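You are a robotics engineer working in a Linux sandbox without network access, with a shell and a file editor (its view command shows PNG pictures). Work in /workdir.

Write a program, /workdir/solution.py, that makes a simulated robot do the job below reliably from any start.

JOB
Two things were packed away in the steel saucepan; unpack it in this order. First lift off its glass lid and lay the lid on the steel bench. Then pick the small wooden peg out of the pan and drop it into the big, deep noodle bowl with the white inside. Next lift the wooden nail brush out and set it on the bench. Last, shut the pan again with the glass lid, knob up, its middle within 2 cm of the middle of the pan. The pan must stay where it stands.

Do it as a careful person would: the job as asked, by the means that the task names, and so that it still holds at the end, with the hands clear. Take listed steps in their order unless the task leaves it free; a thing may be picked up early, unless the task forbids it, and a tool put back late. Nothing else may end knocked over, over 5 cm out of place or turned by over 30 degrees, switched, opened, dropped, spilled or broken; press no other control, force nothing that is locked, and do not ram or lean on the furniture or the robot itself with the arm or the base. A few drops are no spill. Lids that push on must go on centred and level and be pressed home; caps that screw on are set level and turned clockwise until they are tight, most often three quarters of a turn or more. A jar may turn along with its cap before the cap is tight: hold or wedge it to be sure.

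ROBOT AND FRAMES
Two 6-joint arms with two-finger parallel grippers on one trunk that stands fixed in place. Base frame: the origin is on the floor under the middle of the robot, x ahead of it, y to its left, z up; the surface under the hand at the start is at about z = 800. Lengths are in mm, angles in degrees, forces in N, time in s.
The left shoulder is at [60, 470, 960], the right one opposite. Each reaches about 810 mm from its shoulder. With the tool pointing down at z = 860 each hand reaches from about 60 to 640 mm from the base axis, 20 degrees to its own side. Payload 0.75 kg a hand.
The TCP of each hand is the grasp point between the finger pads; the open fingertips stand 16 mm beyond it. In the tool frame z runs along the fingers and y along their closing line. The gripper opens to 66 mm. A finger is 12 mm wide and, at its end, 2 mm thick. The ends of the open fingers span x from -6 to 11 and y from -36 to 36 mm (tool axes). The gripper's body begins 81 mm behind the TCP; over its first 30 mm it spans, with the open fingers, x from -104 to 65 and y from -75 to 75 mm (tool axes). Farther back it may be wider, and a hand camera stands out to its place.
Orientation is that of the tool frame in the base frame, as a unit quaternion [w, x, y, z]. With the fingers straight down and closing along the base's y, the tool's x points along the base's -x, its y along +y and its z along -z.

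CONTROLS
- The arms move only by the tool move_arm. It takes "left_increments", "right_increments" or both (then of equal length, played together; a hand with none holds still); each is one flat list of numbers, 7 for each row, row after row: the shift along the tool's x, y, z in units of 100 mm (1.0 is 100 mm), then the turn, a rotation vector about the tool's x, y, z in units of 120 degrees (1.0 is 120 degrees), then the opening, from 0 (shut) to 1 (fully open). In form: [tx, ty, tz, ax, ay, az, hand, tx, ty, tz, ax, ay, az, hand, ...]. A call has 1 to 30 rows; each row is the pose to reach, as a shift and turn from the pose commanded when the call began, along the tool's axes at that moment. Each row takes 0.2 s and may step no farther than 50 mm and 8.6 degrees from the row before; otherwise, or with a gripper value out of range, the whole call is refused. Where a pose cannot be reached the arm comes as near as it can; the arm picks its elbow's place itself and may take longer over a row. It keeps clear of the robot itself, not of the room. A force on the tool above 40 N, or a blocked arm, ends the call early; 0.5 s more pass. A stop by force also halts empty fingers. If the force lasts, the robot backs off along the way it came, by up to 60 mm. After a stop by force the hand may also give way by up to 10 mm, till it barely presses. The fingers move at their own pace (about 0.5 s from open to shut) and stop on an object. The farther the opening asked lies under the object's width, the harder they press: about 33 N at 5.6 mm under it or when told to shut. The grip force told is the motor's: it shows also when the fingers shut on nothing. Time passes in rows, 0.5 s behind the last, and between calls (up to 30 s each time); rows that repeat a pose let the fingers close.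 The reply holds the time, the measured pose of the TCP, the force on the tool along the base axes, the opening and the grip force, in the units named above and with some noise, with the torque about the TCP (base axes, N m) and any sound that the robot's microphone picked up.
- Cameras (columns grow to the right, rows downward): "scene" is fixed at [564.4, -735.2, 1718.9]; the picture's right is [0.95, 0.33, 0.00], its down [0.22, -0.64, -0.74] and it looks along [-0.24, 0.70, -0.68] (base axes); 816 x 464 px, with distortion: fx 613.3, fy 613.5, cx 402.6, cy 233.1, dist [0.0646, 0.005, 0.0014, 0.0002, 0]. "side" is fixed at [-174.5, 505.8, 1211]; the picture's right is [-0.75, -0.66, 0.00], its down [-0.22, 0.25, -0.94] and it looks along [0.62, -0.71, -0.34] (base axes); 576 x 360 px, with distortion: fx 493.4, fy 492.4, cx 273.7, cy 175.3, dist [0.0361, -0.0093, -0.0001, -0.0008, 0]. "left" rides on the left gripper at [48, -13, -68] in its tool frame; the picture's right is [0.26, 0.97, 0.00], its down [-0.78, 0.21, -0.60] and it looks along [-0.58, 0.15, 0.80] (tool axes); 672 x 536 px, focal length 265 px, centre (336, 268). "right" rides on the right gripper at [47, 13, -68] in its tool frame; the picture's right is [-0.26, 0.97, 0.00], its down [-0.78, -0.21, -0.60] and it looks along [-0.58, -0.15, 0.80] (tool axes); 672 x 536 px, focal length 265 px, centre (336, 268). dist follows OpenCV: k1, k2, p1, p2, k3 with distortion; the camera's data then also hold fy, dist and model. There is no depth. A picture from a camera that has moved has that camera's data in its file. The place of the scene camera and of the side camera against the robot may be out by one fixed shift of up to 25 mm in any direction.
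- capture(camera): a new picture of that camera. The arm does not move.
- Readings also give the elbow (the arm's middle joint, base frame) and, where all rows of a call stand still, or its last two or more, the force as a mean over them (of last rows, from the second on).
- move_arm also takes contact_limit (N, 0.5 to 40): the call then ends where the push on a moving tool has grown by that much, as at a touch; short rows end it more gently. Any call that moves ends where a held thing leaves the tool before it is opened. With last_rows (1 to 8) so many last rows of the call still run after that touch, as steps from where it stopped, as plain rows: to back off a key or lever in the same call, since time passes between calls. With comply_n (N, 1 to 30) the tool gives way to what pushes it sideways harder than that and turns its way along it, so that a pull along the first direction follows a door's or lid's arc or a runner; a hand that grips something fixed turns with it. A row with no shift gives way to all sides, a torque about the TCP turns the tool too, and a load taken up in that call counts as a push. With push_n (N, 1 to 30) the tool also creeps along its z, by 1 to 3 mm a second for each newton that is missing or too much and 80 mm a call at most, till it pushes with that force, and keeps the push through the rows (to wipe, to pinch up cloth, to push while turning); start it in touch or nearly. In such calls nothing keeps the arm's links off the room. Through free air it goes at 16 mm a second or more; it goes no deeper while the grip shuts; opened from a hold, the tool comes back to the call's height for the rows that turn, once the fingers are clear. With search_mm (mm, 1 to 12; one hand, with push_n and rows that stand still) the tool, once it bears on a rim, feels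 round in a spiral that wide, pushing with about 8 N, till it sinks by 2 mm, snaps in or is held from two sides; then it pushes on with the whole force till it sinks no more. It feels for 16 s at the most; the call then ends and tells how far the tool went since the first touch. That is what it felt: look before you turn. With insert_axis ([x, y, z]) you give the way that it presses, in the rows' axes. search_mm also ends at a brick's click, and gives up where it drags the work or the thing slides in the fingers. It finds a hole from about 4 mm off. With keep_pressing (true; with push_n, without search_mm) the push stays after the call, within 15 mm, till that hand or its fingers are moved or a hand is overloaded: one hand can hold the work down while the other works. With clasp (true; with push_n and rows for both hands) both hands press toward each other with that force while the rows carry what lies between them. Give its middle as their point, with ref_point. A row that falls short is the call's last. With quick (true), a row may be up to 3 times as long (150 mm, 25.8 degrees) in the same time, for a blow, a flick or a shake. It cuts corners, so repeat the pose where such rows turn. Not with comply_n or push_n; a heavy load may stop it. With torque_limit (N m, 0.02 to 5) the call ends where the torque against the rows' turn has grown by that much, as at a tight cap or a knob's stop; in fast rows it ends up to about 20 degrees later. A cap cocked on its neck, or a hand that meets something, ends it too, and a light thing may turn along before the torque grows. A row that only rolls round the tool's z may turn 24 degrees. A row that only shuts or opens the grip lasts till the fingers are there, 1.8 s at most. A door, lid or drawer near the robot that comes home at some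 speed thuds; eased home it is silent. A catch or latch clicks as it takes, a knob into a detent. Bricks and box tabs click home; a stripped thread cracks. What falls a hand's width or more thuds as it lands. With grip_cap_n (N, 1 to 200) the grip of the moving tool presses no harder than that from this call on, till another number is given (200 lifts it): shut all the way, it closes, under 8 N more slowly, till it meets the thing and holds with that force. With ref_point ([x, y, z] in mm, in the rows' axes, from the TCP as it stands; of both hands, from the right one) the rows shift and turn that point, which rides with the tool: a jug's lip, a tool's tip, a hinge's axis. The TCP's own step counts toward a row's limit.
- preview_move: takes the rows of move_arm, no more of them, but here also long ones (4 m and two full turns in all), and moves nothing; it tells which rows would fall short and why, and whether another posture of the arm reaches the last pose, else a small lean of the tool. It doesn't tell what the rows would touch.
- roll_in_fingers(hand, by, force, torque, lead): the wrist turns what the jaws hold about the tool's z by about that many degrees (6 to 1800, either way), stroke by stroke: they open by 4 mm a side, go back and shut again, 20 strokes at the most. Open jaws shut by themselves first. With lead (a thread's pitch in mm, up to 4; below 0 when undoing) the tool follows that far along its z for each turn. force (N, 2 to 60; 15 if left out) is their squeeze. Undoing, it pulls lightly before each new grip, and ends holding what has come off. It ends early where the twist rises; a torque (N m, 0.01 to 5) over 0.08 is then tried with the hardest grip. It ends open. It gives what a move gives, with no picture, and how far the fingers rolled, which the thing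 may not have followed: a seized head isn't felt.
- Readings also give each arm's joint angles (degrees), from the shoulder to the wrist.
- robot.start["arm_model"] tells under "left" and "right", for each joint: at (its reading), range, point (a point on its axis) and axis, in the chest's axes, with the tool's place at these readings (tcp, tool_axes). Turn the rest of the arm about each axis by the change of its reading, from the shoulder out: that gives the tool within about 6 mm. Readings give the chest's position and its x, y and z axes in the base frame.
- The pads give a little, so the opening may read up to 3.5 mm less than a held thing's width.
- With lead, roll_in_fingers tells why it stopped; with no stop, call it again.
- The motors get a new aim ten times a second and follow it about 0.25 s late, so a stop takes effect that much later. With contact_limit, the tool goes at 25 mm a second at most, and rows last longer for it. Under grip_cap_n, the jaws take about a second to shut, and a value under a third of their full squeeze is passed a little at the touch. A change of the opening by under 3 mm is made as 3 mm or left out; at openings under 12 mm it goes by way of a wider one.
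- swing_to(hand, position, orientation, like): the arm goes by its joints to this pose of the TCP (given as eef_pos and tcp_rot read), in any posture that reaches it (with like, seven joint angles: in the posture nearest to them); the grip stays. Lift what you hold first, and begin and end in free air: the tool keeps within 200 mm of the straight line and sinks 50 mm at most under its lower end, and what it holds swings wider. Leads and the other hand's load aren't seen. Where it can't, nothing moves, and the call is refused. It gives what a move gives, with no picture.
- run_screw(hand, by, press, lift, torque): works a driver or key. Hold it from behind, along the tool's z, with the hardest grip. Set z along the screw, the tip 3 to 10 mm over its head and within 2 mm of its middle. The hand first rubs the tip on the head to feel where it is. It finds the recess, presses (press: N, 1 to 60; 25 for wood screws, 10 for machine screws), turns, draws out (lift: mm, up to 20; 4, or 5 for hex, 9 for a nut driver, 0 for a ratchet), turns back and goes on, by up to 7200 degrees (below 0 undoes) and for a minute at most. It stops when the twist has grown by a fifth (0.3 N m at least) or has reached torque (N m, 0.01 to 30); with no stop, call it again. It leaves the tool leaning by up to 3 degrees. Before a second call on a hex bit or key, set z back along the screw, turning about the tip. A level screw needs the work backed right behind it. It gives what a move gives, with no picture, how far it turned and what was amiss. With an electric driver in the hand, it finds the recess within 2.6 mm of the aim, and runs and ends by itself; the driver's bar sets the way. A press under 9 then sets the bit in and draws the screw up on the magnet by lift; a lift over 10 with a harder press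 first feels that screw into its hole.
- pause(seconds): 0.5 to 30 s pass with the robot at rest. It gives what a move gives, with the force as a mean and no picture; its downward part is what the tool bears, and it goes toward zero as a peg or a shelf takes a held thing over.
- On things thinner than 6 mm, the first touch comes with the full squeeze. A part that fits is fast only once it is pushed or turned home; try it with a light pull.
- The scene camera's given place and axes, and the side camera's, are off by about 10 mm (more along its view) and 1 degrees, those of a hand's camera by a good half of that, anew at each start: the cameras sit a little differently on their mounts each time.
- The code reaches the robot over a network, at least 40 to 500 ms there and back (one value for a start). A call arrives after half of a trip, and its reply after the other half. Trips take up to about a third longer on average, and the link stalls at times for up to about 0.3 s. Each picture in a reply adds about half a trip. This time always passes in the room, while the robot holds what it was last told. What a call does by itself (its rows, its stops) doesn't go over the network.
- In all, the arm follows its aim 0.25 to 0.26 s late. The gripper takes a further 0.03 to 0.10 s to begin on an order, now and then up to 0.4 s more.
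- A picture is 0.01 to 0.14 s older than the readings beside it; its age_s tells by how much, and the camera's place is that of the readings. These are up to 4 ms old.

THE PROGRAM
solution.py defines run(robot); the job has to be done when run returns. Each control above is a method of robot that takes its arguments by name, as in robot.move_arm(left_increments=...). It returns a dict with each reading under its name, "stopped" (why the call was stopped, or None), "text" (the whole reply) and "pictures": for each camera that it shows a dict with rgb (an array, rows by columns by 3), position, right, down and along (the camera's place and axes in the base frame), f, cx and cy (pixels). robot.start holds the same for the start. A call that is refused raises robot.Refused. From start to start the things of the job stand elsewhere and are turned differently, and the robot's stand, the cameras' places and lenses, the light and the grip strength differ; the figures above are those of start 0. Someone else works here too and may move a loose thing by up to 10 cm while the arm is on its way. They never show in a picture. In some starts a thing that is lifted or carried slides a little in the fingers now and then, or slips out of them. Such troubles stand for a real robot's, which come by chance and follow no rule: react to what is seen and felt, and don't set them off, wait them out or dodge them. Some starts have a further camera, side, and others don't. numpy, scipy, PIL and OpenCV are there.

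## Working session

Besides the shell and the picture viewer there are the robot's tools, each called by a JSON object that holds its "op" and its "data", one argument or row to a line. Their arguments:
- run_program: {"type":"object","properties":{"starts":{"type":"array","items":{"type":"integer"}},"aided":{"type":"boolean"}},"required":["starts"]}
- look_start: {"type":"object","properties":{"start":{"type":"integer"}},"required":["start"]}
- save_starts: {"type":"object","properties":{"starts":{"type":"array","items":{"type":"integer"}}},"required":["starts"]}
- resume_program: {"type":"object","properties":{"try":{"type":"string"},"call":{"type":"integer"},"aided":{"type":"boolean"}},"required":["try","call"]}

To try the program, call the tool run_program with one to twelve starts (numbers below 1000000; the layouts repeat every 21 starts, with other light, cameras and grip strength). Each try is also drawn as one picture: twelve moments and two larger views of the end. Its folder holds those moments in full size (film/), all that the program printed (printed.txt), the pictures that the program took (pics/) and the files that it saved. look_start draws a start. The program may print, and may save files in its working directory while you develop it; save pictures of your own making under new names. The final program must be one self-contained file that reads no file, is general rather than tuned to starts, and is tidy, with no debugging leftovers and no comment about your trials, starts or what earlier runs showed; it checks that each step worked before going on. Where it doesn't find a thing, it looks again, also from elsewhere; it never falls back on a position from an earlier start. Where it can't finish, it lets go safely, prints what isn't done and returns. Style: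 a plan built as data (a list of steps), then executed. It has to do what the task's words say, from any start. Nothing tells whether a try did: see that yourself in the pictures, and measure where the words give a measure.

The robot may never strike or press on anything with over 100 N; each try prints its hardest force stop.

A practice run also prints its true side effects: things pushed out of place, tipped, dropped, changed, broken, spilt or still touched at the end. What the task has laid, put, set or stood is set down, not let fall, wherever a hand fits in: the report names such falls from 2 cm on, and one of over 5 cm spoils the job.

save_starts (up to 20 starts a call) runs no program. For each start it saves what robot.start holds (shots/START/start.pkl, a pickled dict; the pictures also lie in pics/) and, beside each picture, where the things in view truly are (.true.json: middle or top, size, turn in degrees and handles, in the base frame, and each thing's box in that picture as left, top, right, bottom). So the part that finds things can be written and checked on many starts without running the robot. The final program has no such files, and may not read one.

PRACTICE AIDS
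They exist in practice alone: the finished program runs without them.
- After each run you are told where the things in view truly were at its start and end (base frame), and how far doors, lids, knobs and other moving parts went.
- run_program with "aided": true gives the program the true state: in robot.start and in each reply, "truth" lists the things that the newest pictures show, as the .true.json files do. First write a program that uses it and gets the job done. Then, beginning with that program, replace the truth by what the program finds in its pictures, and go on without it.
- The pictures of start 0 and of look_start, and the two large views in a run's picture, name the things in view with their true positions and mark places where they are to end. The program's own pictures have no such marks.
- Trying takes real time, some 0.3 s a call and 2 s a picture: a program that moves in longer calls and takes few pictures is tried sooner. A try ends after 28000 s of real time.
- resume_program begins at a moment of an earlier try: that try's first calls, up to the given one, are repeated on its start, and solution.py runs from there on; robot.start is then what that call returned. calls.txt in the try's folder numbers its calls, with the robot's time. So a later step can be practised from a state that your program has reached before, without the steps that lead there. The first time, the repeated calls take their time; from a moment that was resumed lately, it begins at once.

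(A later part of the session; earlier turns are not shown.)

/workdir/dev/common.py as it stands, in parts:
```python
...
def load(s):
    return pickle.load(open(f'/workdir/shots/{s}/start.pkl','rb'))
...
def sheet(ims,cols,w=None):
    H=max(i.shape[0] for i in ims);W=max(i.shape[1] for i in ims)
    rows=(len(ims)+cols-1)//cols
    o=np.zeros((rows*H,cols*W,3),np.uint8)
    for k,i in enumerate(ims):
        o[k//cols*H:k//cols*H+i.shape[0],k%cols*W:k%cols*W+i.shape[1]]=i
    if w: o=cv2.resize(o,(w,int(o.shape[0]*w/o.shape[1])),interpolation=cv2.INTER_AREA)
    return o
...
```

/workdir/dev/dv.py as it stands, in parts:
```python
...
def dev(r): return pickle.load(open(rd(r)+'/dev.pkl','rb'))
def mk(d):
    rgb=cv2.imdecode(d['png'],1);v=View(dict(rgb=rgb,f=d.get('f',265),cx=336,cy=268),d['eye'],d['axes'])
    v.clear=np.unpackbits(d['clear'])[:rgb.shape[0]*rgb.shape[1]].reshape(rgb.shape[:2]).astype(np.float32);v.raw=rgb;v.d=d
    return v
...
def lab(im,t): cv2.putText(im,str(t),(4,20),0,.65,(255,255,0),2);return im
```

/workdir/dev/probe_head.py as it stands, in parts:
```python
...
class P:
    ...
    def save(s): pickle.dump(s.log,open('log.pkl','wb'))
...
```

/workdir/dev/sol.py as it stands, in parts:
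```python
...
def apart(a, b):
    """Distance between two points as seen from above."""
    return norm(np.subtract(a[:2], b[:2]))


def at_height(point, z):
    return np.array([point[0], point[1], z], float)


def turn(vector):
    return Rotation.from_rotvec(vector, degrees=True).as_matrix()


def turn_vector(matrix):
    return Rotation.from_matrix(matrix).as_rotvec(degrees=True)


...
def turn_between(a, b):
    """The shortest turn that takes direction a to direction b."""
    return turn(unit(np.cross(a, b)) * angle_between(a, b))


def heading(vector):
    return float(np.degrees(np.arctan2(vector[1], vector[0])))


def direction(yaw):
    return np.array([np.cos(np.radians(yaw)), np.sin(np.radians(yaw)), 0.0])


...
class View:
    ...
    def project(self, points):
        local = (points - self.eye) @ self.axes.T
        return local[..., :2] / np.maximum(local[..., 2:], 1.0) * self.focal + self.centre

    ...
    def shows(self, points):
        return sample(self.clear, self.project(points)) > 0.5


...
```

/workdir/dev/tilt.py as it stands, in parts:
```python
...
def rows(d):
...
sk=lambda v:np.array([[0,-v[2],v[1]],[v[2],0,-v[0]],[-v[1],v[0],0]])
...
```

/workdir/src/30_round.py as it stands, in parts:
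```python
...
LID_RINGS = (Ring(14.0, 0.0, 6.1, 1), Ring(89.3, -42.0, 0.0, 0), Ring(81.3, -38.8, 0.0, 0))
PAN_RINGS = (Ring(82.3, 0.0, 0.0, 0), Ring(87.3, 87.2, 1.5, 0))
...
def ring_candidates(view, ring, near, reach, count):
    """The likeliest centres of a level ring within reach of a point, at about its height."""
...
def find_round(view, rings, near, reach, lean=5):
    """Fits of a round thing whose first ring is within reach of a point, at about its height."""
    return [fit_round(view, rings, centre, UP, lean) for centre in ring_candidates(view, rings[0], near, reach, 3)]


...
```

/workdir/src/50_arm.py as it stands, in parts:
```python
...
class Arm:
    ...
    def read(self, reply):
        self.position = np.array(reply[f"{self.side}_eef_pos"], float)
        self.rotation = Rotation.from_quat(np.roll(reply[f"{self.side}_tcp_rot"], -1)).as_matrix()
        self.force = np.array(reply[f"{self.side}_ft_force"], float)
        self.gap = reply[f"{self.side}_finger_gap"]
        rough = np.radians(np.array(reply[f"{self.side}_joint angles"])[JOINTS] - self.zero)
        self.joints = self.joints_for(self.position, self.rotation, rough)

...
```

```bash
cd /workdir && cat dev/tail.py dev/dv.py dev/show.py dev/ev.py dev/tilt.py; ls runs | tr '\n' ' '; ls runs/010_start4 runs/010_start4/pics | head -30; df -h /workdir | tail -1
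```

```text
# ======== development wrapper
import pickle, traceback, sys, io
np.set_printoptions(precision=2, suppress=True, linewidth=200)
_NAMES={'lid':'saucepan lid','pan':'saucepan','peg':'bag peg','brush':'nail brush','bowl':'noodle bowl'}
class _Spy:
    def __init__(s,r):
        s.r=r;s.start=r.start;s.Refused=r.Refused;s.log=[('start',{},r.start)];s.T={};s.t=r.start.get('time',0);s.spots=[];s.views=[];s.note(r.start)
    def note(s,r):
        for t in r.get('truth') or []: s.T[t['name']]=t
        s.t=r.get('time',s.t)
    def __getattr__(s,n):
        def f(**k):
            r=getattr(s.r,n)(**k);s.log.append((n,k,{a:b for a,b in r.items() if a!='pictures'}));s.note(r)
            for l in r['text'].split('\n'):
                if not l.startswith(('left_','right_','time','chest','taken','stops so','left joints','right joints')): print('   !!',s.t,l[:260])
            return r
        return f
def _true(T,name):
    t=T.get(_NAMES[name])
    if not t: return None
    if name=='lid': return np.array(t['handles'][0])+[0,0,1]
    c=np.array(t['centre'])
    if name=='pan': return at_height(c-79.6*direction(t['yaw']),809)
    if name=='peg': return np.array(T["bag peg's sprung half"]['pivot'])+[0,0,3]-2*direction(t['yaw']+90)
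    if name=='bowl': return at_height(c,885)
    return c+[0,0,15]
_run=run
def run(robot):
    spy=_Spy(robot);out=io.StringIO();so=sys.stdout;sys.stdout=out
    def wrapm(cls,n,after=None,before=None):
        f=getattr(cls,n)
        def g(*a,**k):
            if before: before(*a,**k)
            r=f(*a,**k)
            if after: after(r,*a,**k)
            return r
        setattr(cls,n,g)
    def vinit(r,v,pic,*a): v.raw=pic['rgb']
    wrapm(View,'__init__',vinit)
    def look(v,arm,*a):
        v.n=len(spy.views);spy.views.append(dict(png=cv2.imencode('.png',v.raw)[1],eye=v.eye,axes=v.axes,clear=np.packbits(v.clear>.5),side=arm.side,pos=arm.position,rot=arm.rotation,gap=arm.gap,holding=arm.holding,T=dict(spy.T),t=spy.t))
    wrapm(Arm,'look',look)
    def spot(r,job,v,name,near,reach,*a,**k):
        t=_true(spy.T,name);spy.spots.append((v.n,name,near,reach,r and tuple(r),{a:tuple(b) for a,b in job.seen.items()}))
        print('  %.0fs v%d spot'%(spy.t,v.n),name,'eye',v.eye.round(),*(['NONE true',t] if r is None else [r.centre.round(1),r.axis,'q%.2f'%r.quality,'' if t is None else 'err %s'%(r.centre-t).round(1)]))
    wrapm(Job,'spot',spot)
    wrapm(Arm,'move',lambda r,a,p,*x,**k:print('      mv',a.side[0],'%.0fs'%spy.t,np.round(p),'miss',(a.position-p).round(1),'yaw %.0f lean %.0f'%(hand_yaw(a.rotation),angle_between(a.rotation[:,2],-UP)),'F',a.force,'gap',a.gap))
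    wrapm(Arm,'nudge',lambda r,a,s:print('      nd',s,a.position,'F',a.force,'gap',a.gap))
    wrapm(Arm,'touch_down',lambda r,a,*x,**k:print('  touch',r,a.position))
    wrapm(Arm,'set_gap',lambda r,a,g,*x,**k:print('  gap',g,'->',a.gap,a.position,'yaw %.0f lean %.0f'%(hand_yaw(a.rotation),angle_between(a.rotation[:,2],-UP)),'F',a.force))
    for n in('bench_spot','relay_spot','place_of'): wrapm(Job,n,lambda r,*a,n=n,**k:print('  v%d'%(len(spy.views)-1),n,r))
    wrapm(Job,'withdraw',lambda r,j:print('mounts',[((a.mount[0]-a.stated_mount[0]).round(1),round(float(a.mount_quality),2)) for a in j.arms]))
    fr=fit_round
    def fr2(v,rings,*a,**k):
        r=fr(v,rings,*a,**k)
        if sys._getframe(1).f_code.co_name not in('find_round','<listcomp>'): print('    v%d fit'%v.n,len(rings),r.centre.round(1),r.axis,'q%.2f'%r.quality)
        return r
    globals()['fit_round']=fr2
    if '_hook' in globals(): _hook(spy,wrapm)
    try: _run(spy)
    except Exception: print('CRASH',traceback.format_exc())
    finally:
        sys.stdout=so;open('trace.txt','w').write(out.getvalue())
        pickle.dump(dict(log=spy.log[1:],views=spy.views,spots=spy.spots),open('dev.pkl','wb'))
        print('\n'.join(l[:200] for l in out.getvalue().split('\n') if l.startswith(('CRASH','Trying','Stopped','Not done'))))
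import sys;sys.path.insert(0,'/workdir/dev')
from common import *
import sol
from sol import *
np.set_printoptions(precision=2, suppress=True, linewidth=200)
def rd(r): return sorted(glob.glob("/workdir/runs/%03d_start%s"%(r if type(r)==tuple else (r,"*"))))[0]
def dev(r): return pickle.load(open(rd(r)+'/dev.pkl','rb'))
def mk(d):
    rgb=cv2.imdecode(d['png'],1);v=View(dict(rgb=rgb,f=d.get('f',265),cx=336,cy=268),d['eye'],d['axes'])
    v.clear=np.unpackbits(d['clear'])[:rgb.shape[0]*rgb.shape[1]].reshape(rgb.shape[:2]).astype(np.float32);v.raw=rgb;v.d=d
    return v
def draw(v,im,name,s,col=(0,255,0)):
    if s is None: return
    c,a=s[0],s[1]
    if name in('lid','pan','bowl'):
        for r in dict(lid=LID_RINGS,pan=PAN_RINGS,bowl=BOWL_RINGS)[name]:
            for p in v.project(ring_outline(r,c,a,v.eye)): cv2.circle(im,tuple(np.clip(p,-999,9999).round().astype(int)),1,col,-1)
    else:
        b=BARS[name];n=np.cross(UP,a)
        poly(im,v.project(np.array([c+i*b.length/2*a+j*b.width/2*n for i,j in((1,1),(1,-1),(-1,-1),(-1,1))])),col,closed=True)
def lab(im,t): cv2.putText(im,str(t),(4,20),0,.65,(255,255,0),2);return im
import sys;sys.path.insert(0,'/workdir/dev')
from dv import *
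ims=[]
for a in sys.argv[1:]:
    r,s,ns=a.split(':');D=dev((int(r),s))
    for n in map(int,ns.split(',')):
        v=mk(D['views'][n]);im=v.raw.copy()
        for k,name,near,reach,res,seen in D['spots']:
            if k==n: draw(v,im,name,res)
        ims.append(lab(im,'%s:%d'%(s,n)))
c=2 if len(ims)<5 else 3
save('/workdir/v/a.png',sheet(ims,min(c,len(ims)),min(1400,672*len(ims))))
import sys;sys.path.insert(0,'/workdir/dev')
from dv import *
N={'lid':'saucepan lid','pan':'saucepan','peg':'bag peg','brush':'nail brush','bowl':'noodle bowl'}
def events(d,names=N):
    D=pickle.load(open(d+'/dev.pkl','rb'));last={};st={};prev={}
    print('==',d.split('/')[-1])
    for i,(n,k,r) in enumerate(D['log']):
        prev=st;st={**st,**r}
        side='right' if 'right_increments' in k or k.get('camera')=='right' else 'left'
        for t in r.get('truth') or []:
            nm=[a for a in N if N[a]==t['name']];nm=nm[0] if nm else t['name']
            if nm not in N: continue
            c=np.array(t['centre'])
            if nm in last and norm(c-last[nm])>=(1.9 if nm in('pan','bowl') else 4):
                P=np.array(st[side+'_eef_pos']);g=st[side+'_grip_force'];R=qR(st[side+'_tcp_rot'])
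                if not(g>5 and norm(P-c)<45):
                    print(' #%d %.0fs'%(i+1,st['time']),nm,(c-last[nm]).astype(int),'->',c.astype(int),'yaw',t.get('yaw'),'tilt',t.get('tilt'),'|',side[0],'z%d'%prev.get(side+'_eef_pos',[0,0,0])[2],P.astype(int),'yaw %.0f lean %.0f'%(hand_yaw(R),angle_between(R[:,2],-UP)),'gap',st[side+'_finger_gap'],(r.get('stopped') or '')[:20])
                last[nm]=c
            last.setdefault(nm,c)
if __name__=='__main__':
    for a in sys.argv[1:]:
        for d in sorted(glob.glob('/workdir/runs/'+a)): events(d)
import sys;sys.path.insert(0,'/workdir/dev')
from dv import *
def rows(d):
    D=pickle.load(open(d+'/dev.pkl','rb'));out=[]
    for n,name,near,reach,r,seen in D['spots']:
        x=D['views'][n]
        if not r or r[2]<.8 or name in BARS or x['side']!='left': continue
        T=x['T']
        if name=='lid':
            t=T['saucepan lid'];c=np.array(t['handles'][0])+[0,0,1]
            if t['tilt']==0: a=UP
            elif t['tilt']==3: a=unit(np.array([-.058,0,1]))
            else: continue
        elif name=='pan':
            t=T['saucepan'];c=at_height(np.array(t['centre'])-79.6*direction(t['yaw']),809);a=unit(np.array([-.058,0,1]))
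            if t['tilt']!=3: continue
        else: c=at_height(T['noodle bowl']['centre'],885);a=UP
        if norm(c-r[0])>40: continue
        out.append((name,x,c,a,r))
    return out
sk=lambda v:np.array([[0,-v[2],v[1]],[v[2],0,-v[0]],[-v[1],v[0],0]])
for d in sorted(glob.glob('/workdir/runs/'+sys.argv[1])):
    R=rows(d);res=[]
    for cols in ([],[0,1],[0,1,6,7,8],[0,1,3,4,6,7,8]):
        A=[];b=[]
        for name,x,c,a,r in R:
            B=turn([0,0,heading(x['pos']+x['rot']@WRIST-[60,470,0])])
            A.append(np.hstack([-sk(r[0]-x['pos'])@B,-sk(r[0]-x['eye'])@x['rot'],B]));b.append(c-r[0])
            A.append(100*np.hstack([-sk(r[1])@B,-sk(r[1])@x['rot'],0*B]));b.append(100*(a-r[1]))
        A=np.vstack(A)[:,cols];b=np.concatenate(b);p=np.linalg.lstsq(A,b,rcond=None)[0];e=(b-A@p).reshape(-1,2,3)
        res.append('%.1f/%.1f°'%(np.sqrt((e[:,0]**2).sum(1).mean()),.573*np.sqrt((e[:,1]**2).sum(1).mean())))
    print(d[-11:],len(R),*res,np.degrees(p[:4]).round(1),p[4:].round(1))
003_start0 004_start2 005_start3 006_start0 007_start0 008_start1 008_start2 008_start3 008_start4 008_start5 008_start8 009_start5 010_start10 010_start11 010_start12 010_start13 010_start14 010_start4 010_start5 010_start6 010_start7 010_start9 runs/010_start4:
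calls.txt
dev.pkl
film
film.png
pics
printed.txt
solution.py
trace.txt

runs/010_start4/pics:
000_left.json
000_left.png
000_right.json
000_right.png
000_scene.json
000_scene.png
000_side.json
000_side.png
004_left.json
004_left.png
008_right.json
008_right.png
012_left.json
012_left.png
014_left.json
014_left.png
017_left.json
017_left.png
019_left.json
/dev/vda        252G  2.5G   79G   4% /
```

View /workdir/v/a.png

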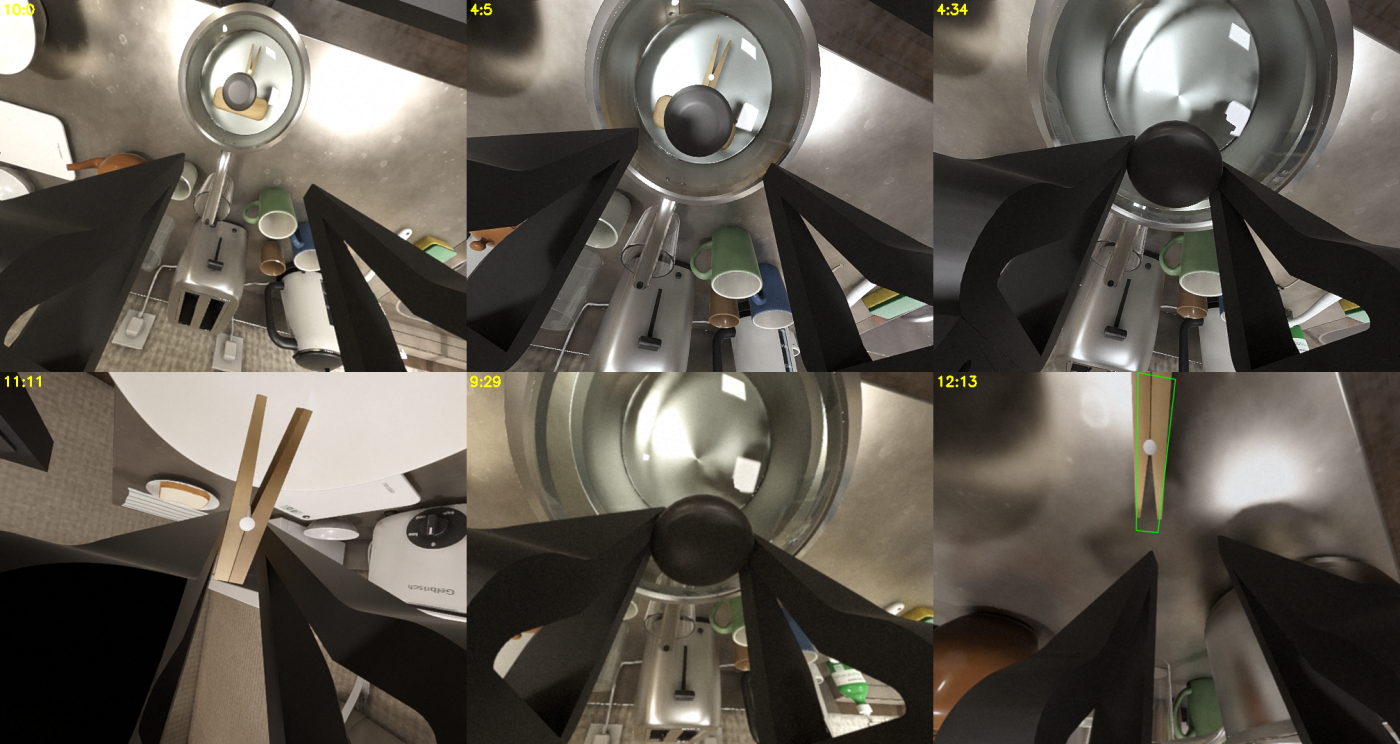

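```bash
cd /workdir && cat > dev/tilt2.py <<'E'
import sys;sys.path.insert(0,'/workdir/dev')
from dv import *
src=open('/workdir/dev/tilt.py').read().split("for d in sorted")[0];exec(src)
for d in sorted(glob.glob('/workdir/runs/'+sys.argv[1])):
    R=rows(d)
    if len(R)<4: continue
    A=[];b=[]
    for name,x,c,a,r in R:
        B=turn([0,0,heading(x['pos']-[60,470,0])])
        A.append(np.hstack([-sk(r[0]-x['pos'])@B,B]));b.append(c-r[0])
        A.append(100*np.hstack([-sk(r[1])@B,0*B]));b.append(100*(a-r[1]))
    p=np.linalg.lstsq(np.vstack(A),np.concatenate(b),rcond=None)[0]
    L=[q for q in R if q[0]=='lid'];first=[]
    for q in L:
        if q[3][2]==1: break
        first.append(q)
    s=''
    if len(first)>1:
        f,n=first[0],first[-1];B=turn([0,0,heading(n[1]['pos']-[60,470,0])])
        C=turn_between((f[4][0]-f[1]['pos'])-(n[4][0]-n[1]['pos']),n[1]['pos']-f[1]['pos'])
        s='drift %s base %s'%((B.T@turn_vector(C)).round(1),(n[1]['pos']-f[1]['pos']).round())
    print(d[-11:],np.degrees(p[:3]).round(1),p[3:].round(1),s)
    for nm,sel in(('bench',[q for q in L if q[3][2]==1]),('onpan',first),('pan',[q for q in R if q[0]=='pan'][:4]),('bowl',[q for q in R if q[0]=='bowl'])):
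        print('     ',nm,*[(turn([0,0,heading(q[1]['pos']-[60,470,0])]).T@turn_vector(turn_between(q[4][1],q[3])))[:2].round(1) for q in sel[:6]])
E
python3 dev/tilt2.py '010*'; cat runs/010_start5/printed.txt | head -20; tail -3 runs/010_start5/calls.txt | cut -c1-300
```

```text
010_start10 [-6.1  2.1 -6.2] [ 4.4 -4.3  3.1] drift [-8.6  3.7 -2.5] base [0. 1. 3.]
      bench
      onpan [-6.5  1.2] [-6.6  1.3] [-6.5  1.2] [-6.5  1.2] [-6.5  1.3]
      pan
      bowl
010_start11 [ 3.7 -2.5  0.1] [ 4.  -2.4 -0.3] drift [ 2.2 -2.8 -0.9] base [  17.   32. -129.]
      bench [ 3.9 -2.4] [ 3.9 -2.5] [ 3.6 -2.4] [ 3.2 -2.4]
      onpan [ 3.6 -2.2] [ 3.8 -2.3] [ 3.8 -2.3] [ 3.7 -2.4]
      pan [ 3.3 -2.7] [ 3.8 -2.4] [ 4.  -2.6]
      bowl
010_start12 [-1.7 -0.9 -1.4] [ 0.9 -3.8  1.3] drift [-1.5 -1.   0.2] base [ -19.  -18. -131.]
      bench [-1.9 -0.9]
      onpan [-2. -1.] [-1.9 -1. ] [-2. -1.] [-2. -1.]
      pan [-1.1 -0.7]
      bowl
010_start13 [ 0.1  1.2 -0.2] [-0.9  0.9  0.7] drift [ 0.4  1.4 -0.1] base [ -22.   23. -131.]
      bench [0.2 1.4] [0.2 1.3] [0.2 1.4] [0.2 1.4]
      onpan [-0.1  1.4] [-0.2  1.3] [-0.2  1.4] [-0.2  1.3]
      pan [-0.2  1.5] [-0.4  1. ] [-0.1  0.6]
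      bowl [0.7 0.6]
010_start14 [-1.1 -0.2  4.7] [-0.2 -2.1  0.5] drift [-1.7  0.   0.5] base [ -21.   30. -129.]
      bench [-0.9 -0.1] [-0.9 -0.1] [-0.9 -0. ] [-0.8 -0. ]
      onpan [-1.2  0.1] [-1. -0.] [-1.1  0. ] [-1.  0.]
      pan [-1.   0.3] [-0.7 -0.2]
      bowl
/010_start4 [-5.9 -1.2 10. ] [-2.6 -3.   1.7] drift [-5.9 -0.6 -0.3] base [ -4. -11. -86.]
      bench [-5.9 -0.1] [-5.9 -0. ] [-5.6  0. ] [-5.1  0. ] [-5.1  0.1]
      onpan [-5.8 -0.2] [-5.5 -0.1] [-5.7  0. ] [-5.5 -0.2] [-5.7  0. ] [-5.6 -0.2]
      pan [-4.4  0.6] [-4.4  0.8]
      bowl [-6.5 -0.6]
/010_start5 [-3.6 -1.4  1.5] [-0.6 -1.5  1.5] drift [-2.8 -1.1  0.6] base [ -14.   36. -132.]
      bench [-3.7 -1. ]
      onpan [-3.3 -1.1] [-3.4 -1.1] [-3.5 -1. ] [-3.4 -1. ]
      pan [-2.5 -0.1] [-3.   0.3] [-3.6 -0.9] [-3.6 -1.2]
      bowl [-3.5 -1.8]
/010_start6 [1.5 1.6 2. ] [-1.4  4.3 -0.6] drift [1.6 1.7 0.5] base [  25.  -31. -129.]
      bench [1.9 1.8] [1.9 1.8] [1.7 1.9] [1.7 2. ]
      onpan [1.3 2.2] [1.4 2. ] [1.6 2. ] [1.5 1.9]
      pan [ 1.1 -0.4] [0.6 0.7] [1.6 1.2]
      bowl
/010_start7 [ 2.7 -0.9 -2.3] [ 2.  -0.6  0.7] drift [ 2.9 -0.2  0.1] base [ -29.  -24. -131.]
      bench [ 2.8 -0.6] [ 2.8 -0.7] [ 2.6 -0.7]
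      onpan [ 2.7 -0.7] [ 2.6 -0.5] [ 2.7 -0.6] [ 2.5 -0.7]
      pan [ 2.7 -0.7] [ 1.6 -1.4] [ 1.1 -1.4] [ 3.3 -0.7]
      bowl [ 2.1 -1.5]
/010_start9 [1.6 1.  0.6] [ 0.5  3.  -0.2] drift [ 1.2  0.8 -0.1] base [  -3.    5. -129.]
      bench [1.6 1.3] [1.5 1.2] [1.4 1.2] [1.4 1.1]
      onpan [1.4 1.2] [1.4 1.1] [1.4 1. ]
      pan [0.9 0.8] [1.7 0.6] [1.9 1.3] [2.3 1. ]
      bowl
Trying again: stopped in row 13 (left hand): the held thing left the tool; the commanded pose is now the measured one
Trying again: stopped in row 3 (left hand): the force on the tool passed its limit at 46 N (the readings are from after the stop); the commanded pose is now the measured one
Trying again: stopped in row 2 (left hand): the force on the tool passed its limit at 54 N (the readings are from after the stop); the commanded pose is now the measured one
Trying again: the brush is not seen in one steady place
Trying again: stopped in row 3 (left hand): the force on the tool passed its limit at 49 N (the readings are from after the stop); the commanded pose is now the measured one
Trying again: the brush is no longer where it was
Stopped: the brush could not be brought to the bench
Not done: set the nail brush on the bench; shut the pan with the lid; take the hands clear
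186 344.2 s move_arm
187 344.4 s capture
188 347.4 s move_arm
```

```bash
cd /workdir && cat > dev/miss.py <<'E'
import sys;sys.path.insert(0,'/workdir/dev')
from dv import *
import time
for d in sorted(glob.glob('/workdir/runs/'+sys.argv[1])):
    D=pickle.load(open(d+'/dev.pkl','rb'))
    k=0
    for n,name,near,reach,r,seen in D['spots']:
        if name not in('lid','pan') or (r and r[2]>.8): continue
        x=D['views'][n];T=x['T']
        if name=='lid': c=np.array(T['saucepan lid']['handles'][0])+[0,0,1]
        else: t=T['saucepan'];c=at_height(np.array(t['centre'])-79.6*direction(t['yaw']),809)
        if apart(c,near)>reach or apart(c,x['pos'])>130: continue
        k+=1
        if k>4: break
        v=mk(x);R=dict(lid=LID_RINGS,pan=PAN_RINGS)[name]
        C=ring_candidates(v,R[0],at_height(near,c[2]),reach,3)
        print(d[-11:],n,name,r and round(r[2],2),(c-x['pos']).round(),'cands',*(C-c).round()[:,:2])
        for lean in(5,10,15):
            t0=time.time();f=max(find_round(v,R,at_height(near,c[2]),reach,lean),key=lambda f:f.quality)
            print('     ',lean,(f.centre-c).round(),f.axis,'%.2f %.1fs'%(f.quality,time.time()-t0))
E
python3 dev/miss.py '010*' | head -70
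```

```text
010_start10 0 lid None [ -25.  -24. -171.] cands [22.  9.] [  10. -176.] [  17. -189.]
      5 [22.  8. -2.] [-0.06 -0.03  1.  ] 0.56 0.9s
      10 [22.  8. -5.] [-0.16 -0.07  0.98] 0.89 1.5s
      15 [22.  8. -5.] [-0.16 -0.07  0.98] 0.89 3.1s
010_start10 4 lid None [  -5.   82. -165.] cands [  -5. -227.] [187. -82.] [21.  0.]
      5 [21.  1. -3.] [-0.13 -0.03  0.99] 0.64 0.7s
      10 [20. -0.  3.] [-0.17 -0.04  0.98] 0.87 1.7s
      15 [20. -0.  3.] [-0.17 -0.04  0.98] 0.87 2.9s
010_start10 7 lid None [ -89.  -41. -170.] cands [188. -47.] [ 184. -183.] [43. 48.]
      5 [182. -45.  11.] [ 0.02 -0.14  0.99] 0.40 0.7s
      10 [182. -44.  10.] [ 0.14 -0.14  0.98] 0.48 1.3s
      15 [183. -44.   7.] [ 0.19 -0.12  0.97] 0.48 2.8s
010_start10 11 lid 0.61 [ -67.   60. -155.] cands [18.  2.] [187. -75.] [68. 12.]
      5 [18.  2. -3.] [ 0.04 -0.07  1.  ] 0.61 0.7s
      10 [18.  2. -3.] [-0.16 -0.06  0.99] 0.92 1.5s
      15 [18.  2. -3.] [-0.16 -0.06  0.99] 0.92 2.8s
010_start11 27 pan 0.77 [  15.   -5. -184.] cands [-13.   4.] [-16.  13.] [44. 52.]
      5 [-15.   2.   0.] [ 0.02 -0.05  1.  ] 0.77 0.4s
      10 [-15.   2.   0.] [ 0.02 -0.05  1.  ] 0.77 1.2s
      15 [-15.   2.   0.] [ 0.02 -0.05  1.  ] 0.77 1.7s
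010_start11 37 pan 0.78 [  17.   -1. -183.] cands [-11.   3.] [36. 65.] [-15.  12.]
      5 [-14.   1.   0.] [ 0.03 -0.04  1.  ] 0.78 0.3s
      10 [-14.   1.   0.] [ 0.03 -0.04  1.  ] 0.80 1.0s
      15 [-14.   1.   0.] [ 0.03 -0.04  1.  ] 0.80 2.1s
010_start11 47 pan 0.76 [  13.    0. -192.] cands [-13.   2.] [30. 65.] [62. -1.]
      5 [-15.   1.   0.] [ 0.01 -0.    1.  ] 0.76 0.4s
      10 [-15.   1.   0.] [ 0.01 -0.    1.  ] 0.76 1.0s
      15 [-15.   1.   0.] [ 0.01 -0.    1.  ] 0.76 2.2s
010_start14 9 pan 0.77 [  23.   -6. -139.] cands [-1. 10.] [ 4. 21.] [-31.  10.]
      5 [-1.  4. -1.] [-0.05 -0.03  1.  ] 0.85 0.5s
      10 [-1.  4. -1.] [-0.05 -0.03  1.  ] 0.85 1.0s
      15 [-1.  4. -1.] [-0.06 -0.03  1.  ] 0.85 2.1s
/010_start4 5 lid None [-15. -10. -41.] cands [7. 6.] [-19. -92.] [ 89. -40.]
      5 [ 7.  5. -1.] [-0.06 -0.1   0.99] 0.55 0.8s
      10 [ 8.  5. -3.] [-0.13 -0.06  0.99] 0.97 1.7s
      15 [ 8.  5. -3.] [-0.13 -0.06  0.99] 0.97 2.9s
/010_start4 9 lid None [-15.  -9. -41.] cands [7. 6.] [-19. -92.] [ 89. -41.]
      5 [ 7.  5. -1.] [-0.07 -0.1   0.99] 0.55 0.6s
      10 [ 8.  5. -3.] [-0.13 -0.06  0.99] 0.95 1.1s
      15 [ 8.  5. -3.] [-0.13 -0.06  0.99] 0.95 2.3s
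/010_start4 13 lid 0.6 [-16. -11. -40.] cands [7. 6.] [-18. -92.] [ 89. -40.]
      5 [ 7.  5. -2.] [-0.06 -0.06  1.  ] 0.56 0.5s
      10 [ 7.  5. -3.] [-0.13 -0.06  0.99] 0.93 1.0s
      15 [ 7.  5. -3.] [-0.13 -0.06  0.99] 0.93 2.1s
/010_start4 24 pan 0.65 [  14.    3. -142.] cands [30. 11.] [12. 15.] [ 21. -16.]
      5 [24. 12.  5.] [-0.01  0.07  1.  ] 0.63 0.5s
      10 [24. 11.  5.] [-0.01  0.08  1.  ] 0.63 1.2s
      15 [21.  6.  4.] [-0.13 -0.07  0.99] 0.72 2.1s
/010_start7 23 lid 0.68 [  2.   5. -42.] cands [-2. -1.] [-27. -96.] [13.  9.]
      5 [-1. -2. -1.] [0.03 0.04 1.  ] 0.68 0.5s
      10 [-1. -2. -1.] [0.03 0.04 1.  ] 0.68 1.2s
      15 [-1. -2. -1.] [0.03 0.04 1.  ] 0.68 1.9s
/010_start9 0 lid 0.78 [ -27.  -25. -172.] cands [-0. -9.] [ 5. 15.] [  36. -208.]
      5 [-1. -8.  1.] [-0.05  0.03  1.  ] 0.78 0.4s
      10 [-1. -8.  1.] [-0.05  0.03  1.  ] 0.79 0.9s
      15 [-1. -8.  1.] [-0.05  0.03  1.  ] 0.79 1.7s
/010_start9 30 lid 0.67 [   3.   -2. -171.] cands [-3. -6.] [ 87. -28.] [-22. -66.]
      5 [-3. -6. -1.] [-0.08  0.06  0.99] 0.67 0.6s
      10 [-3. -6.  1.] [-0.1   0.06  0.99] 0.80 1.0s
      15 [-3. -6.  1.] [-0.1   0.06  0.99] 0.80 1.7s
```

```bash
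cd /workdir && grep -n "spot brush" runs/010_start5/trace.txt | cut -c1-150 | sed -n 3,30p; python3 dev/show.py 10:5:15,16,17,18,19,21
```

```text
90:  143s v15 spot brush eye [ 311.  249. 1013.] [356.5 205.6 844.2] [0.02 1.   0.  ] q0.93 err [5.5 5.6 1.2]
93:  147s v16 spot brush eye [321. 256. 946.] [352.4 202.7 843.9] [-0.02 -1.   -0.  ] q0.93 err [1.4 2.7 0.9]
106:  168s v17 spot brush eye [ 300.  195. 1159.] [300.1 216.4 843.6] [-0.31  0.95  0.  ] q0.74 err [13.1 14.4  4.6]
115:  180s v19 spot brush eye [ 313.  242. 1019.] [295.9 219.1 837.6] [-0.34  0.94  0.  ] q0.71 err [ 8.9 17.1 -1.4]
117:  182s v20 spot brush eye [296. 252. 952.] [292.7 219.1 837.3] [-0.33  0.95  0.  ] q0.68 err [ 5.7 17.1 -1.7]
125:  195s v21 spot brush eye [ 241.  211. 1070.] [287.9 215.1 837. ] [-0.36  0.93  0.  ] q0.81 err [ 4.9 17.1 -2. ]
134:  207s v24 spot brush eye [ 319.  249. 1019.] [292.9 215.7 835.6] [-0.31  0.95  0.  ] q0.70 err [ 9.9 17.7 -3.4]
136:  209s v25 spot brush eye [295. 255. 949.] [288.5 216.3 836.1] [-0.33  0.95  0.  ] q0.62 err [ 5.5 18.3 -2.9]
144:  222s v26 spot brush eye [ 236.  208. 1070.] [286.  210.3 835.7] [-0.28  0.96  0.  ] q0.81 err [ 6.  16.3 -3.3]
152:  232s v28 spot brush eye [ 320.  246. 1017.] [290.9 207.4 835.3] [-0.24  0.97  0.  ] q0.58 err [10.9 13.4 -3.7]
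154:  235s v29 spot brush eye [307. 248. 947.] [286.6 199.  835.5] [-0.09  1.    0.  ] q0.41 err [ 6.6  5.  -3.5]
156:  237s v30 spot brush eye [317. 255. 938.] [285.7 229.6 834.5] [ 0.22 -0.97 -0.  ] q0.33 err [ 5.7 35.6 -4.5]
161:  250s v31 spot brush eye [370. 114. 981.] [300.9 193.4 839.7] [-0.14  0.99  0.  ] q0.51 err [20.9 -0.6  0.7]
165:  262s v32 spot brush eye [ 322.  264. 1014.] [285.9 224.7 834.5] [ 0.24 -0.97 -0.  ] q0.55 err [ 5.9 30.7 -4.5]
169:  266s v33 spot brush eye [ 315.  245. 1020.] [290.  210.2 836.9] [-0.28  0.96  0.  ] q0.58 err [10.  16.2 -2.1]
171:  268s v34 spot brush eye [304. 250. 949.] [287.1 199.9 836.4] [-0.1   0.99  0.  ] q0.43 err [ 7.1  5.9 -2.6]
173:  270s v35 spot brush eye [317. 256. 939.] [285.3 232.2 835.4] [ 0.21 -0.98 -0.  ] q0.33 err [ 5.3 38.2 -3.6]
178:  283s v36 spot brush eye [369. 116. 983.] [300.8 194.  840.1] [-0.14  0.99  0.  ] q0.51 err [20.8  0.   1.1]
182:  295s v37 spot brush eye [ 321.  263. 1015.] [285.9 224.1 834.7] [ 0.28 -0.96 -0.  ] q0.57 err [ 5.9 30.1 -4.3]
186:  302s v38 spot brush eye [ 233.  216. 1070.] [285.1 211.4 835.3] [-0.26  0.97  0.  ] q0.82 err [ 5.1 17.4 -3.7]
193:  311s v40 spot brush eye [ 320.  248. 1016.] [290.6 206.7 835.3] [-0.26  0.97  0.  ] q0.57 err [10.6 12.7 -3.7]
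195:  314s v41 spot brush eye [306. 247. 946.] [287.2 200.3 835.4] [-0.1   0.99  0.  ] q0.43 err [ 7.2  6.3 -3.6]
202:  326s v42 spot brush eye [ 234.  192. 1069.] [281.4 198.6 834.6] [-0.12  0.99  0.  ] q0.76 err [ 5.4  9.6 -4.4]
209:  337s v44 spot brush eye [ 353.  261. 1010.] NONE true [276. 189. 839.]
213:  344s v45 spot brush eye [ 228.  189. 1069.] [282.4 198.7 833. ] [-0.14  0.99  0.  ] q0.85 err [ 6.4  9.7 -6. ]
```

View /workdir/v/a.png

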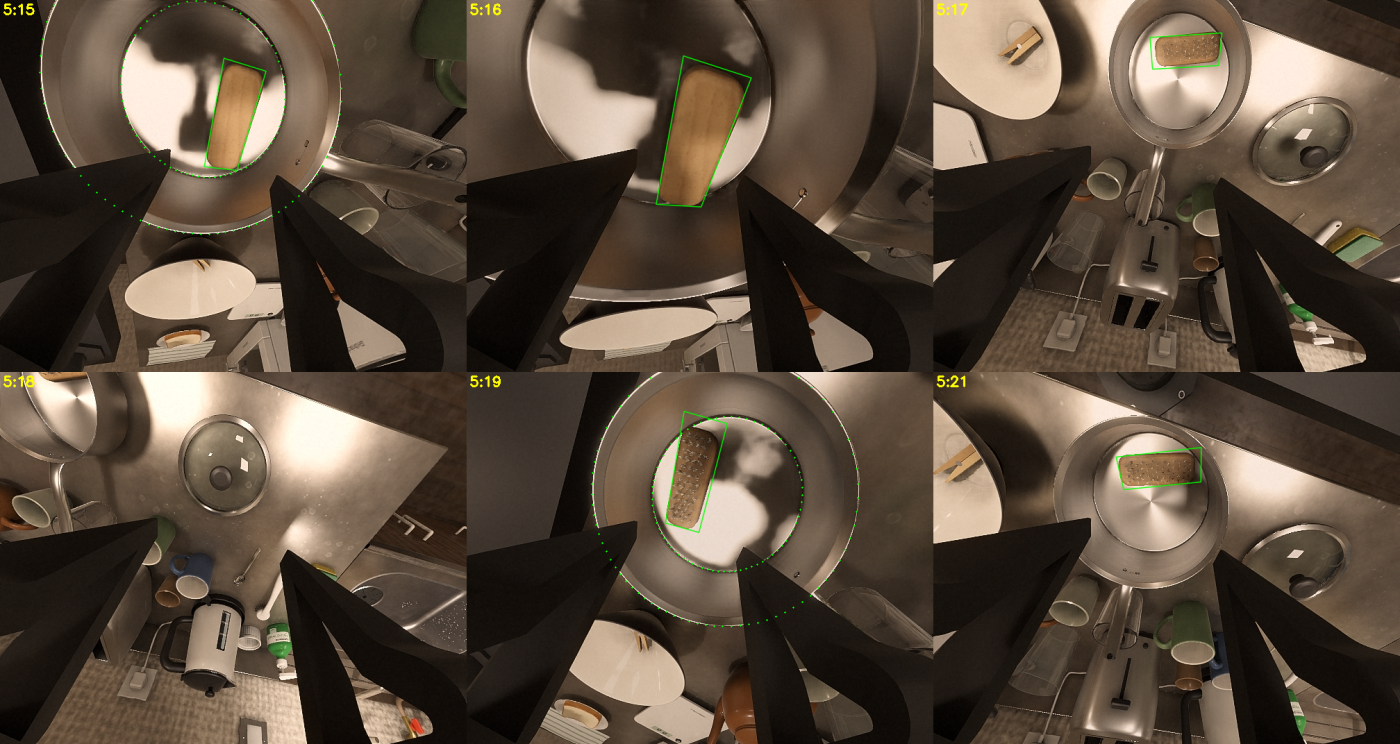

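```bash
cd /workdir && cat > /tmp/z.py <<'E'
import sys;sys.path.insert(0,'/workdir/dev')
from dv import *
ims=[]
for r,s,ns in((10,5,(16,20,25,29,31,30,44,45)),(10,13,range(60)),):
    D=dev((r,s))
    for n in ns:
        if n>=len(D['views']): break
        x=D['views'][n];v=mk(x);c=np.array(x['T']['nail brush']['centre'],float);p=v.project(c)
        if s==13 and (c[2]>820 or not(40<p[0]<630 and 40<p[1]<500) or not v.shows(c[None])[0]): continue
        h=int(75*265/np.dot(c-v.eye,v.axes[2]))
        im=cv2.getRectSubPix(v.raw,(2*h,2*h),tuple(p));ims.append(lab(cv2.resize(im,(350,350),interpolation=cv2.INTER_CUBIC),'%d:%d'%(s,n)))
save('/workdir/v/a.png',sheet(ims[:12],4,1400))
print(dev((10,5))['views'][20]['T']['nail brush'],dev((10,5))['views'][16]['T']['nail brush'])
E
python3 /tmp/z.py
```

```text
{'name': 'nail brush', 'centre': [287.0, 202.0, 824.0], 'size': [95.0, 36.0, 34.0], 'yaw': -70.0, 'tilt': 177, 'foot_top_z': [805.0, 843.0]} {'name': 'nail brush', 'centre': [351.0, 200.0, 828.0], 'size': [95.0, 36.0, 34.0], 'yaw': -90.0, 'tilt': 3, 'foot_top_z': [809.0, 847.0]}
```

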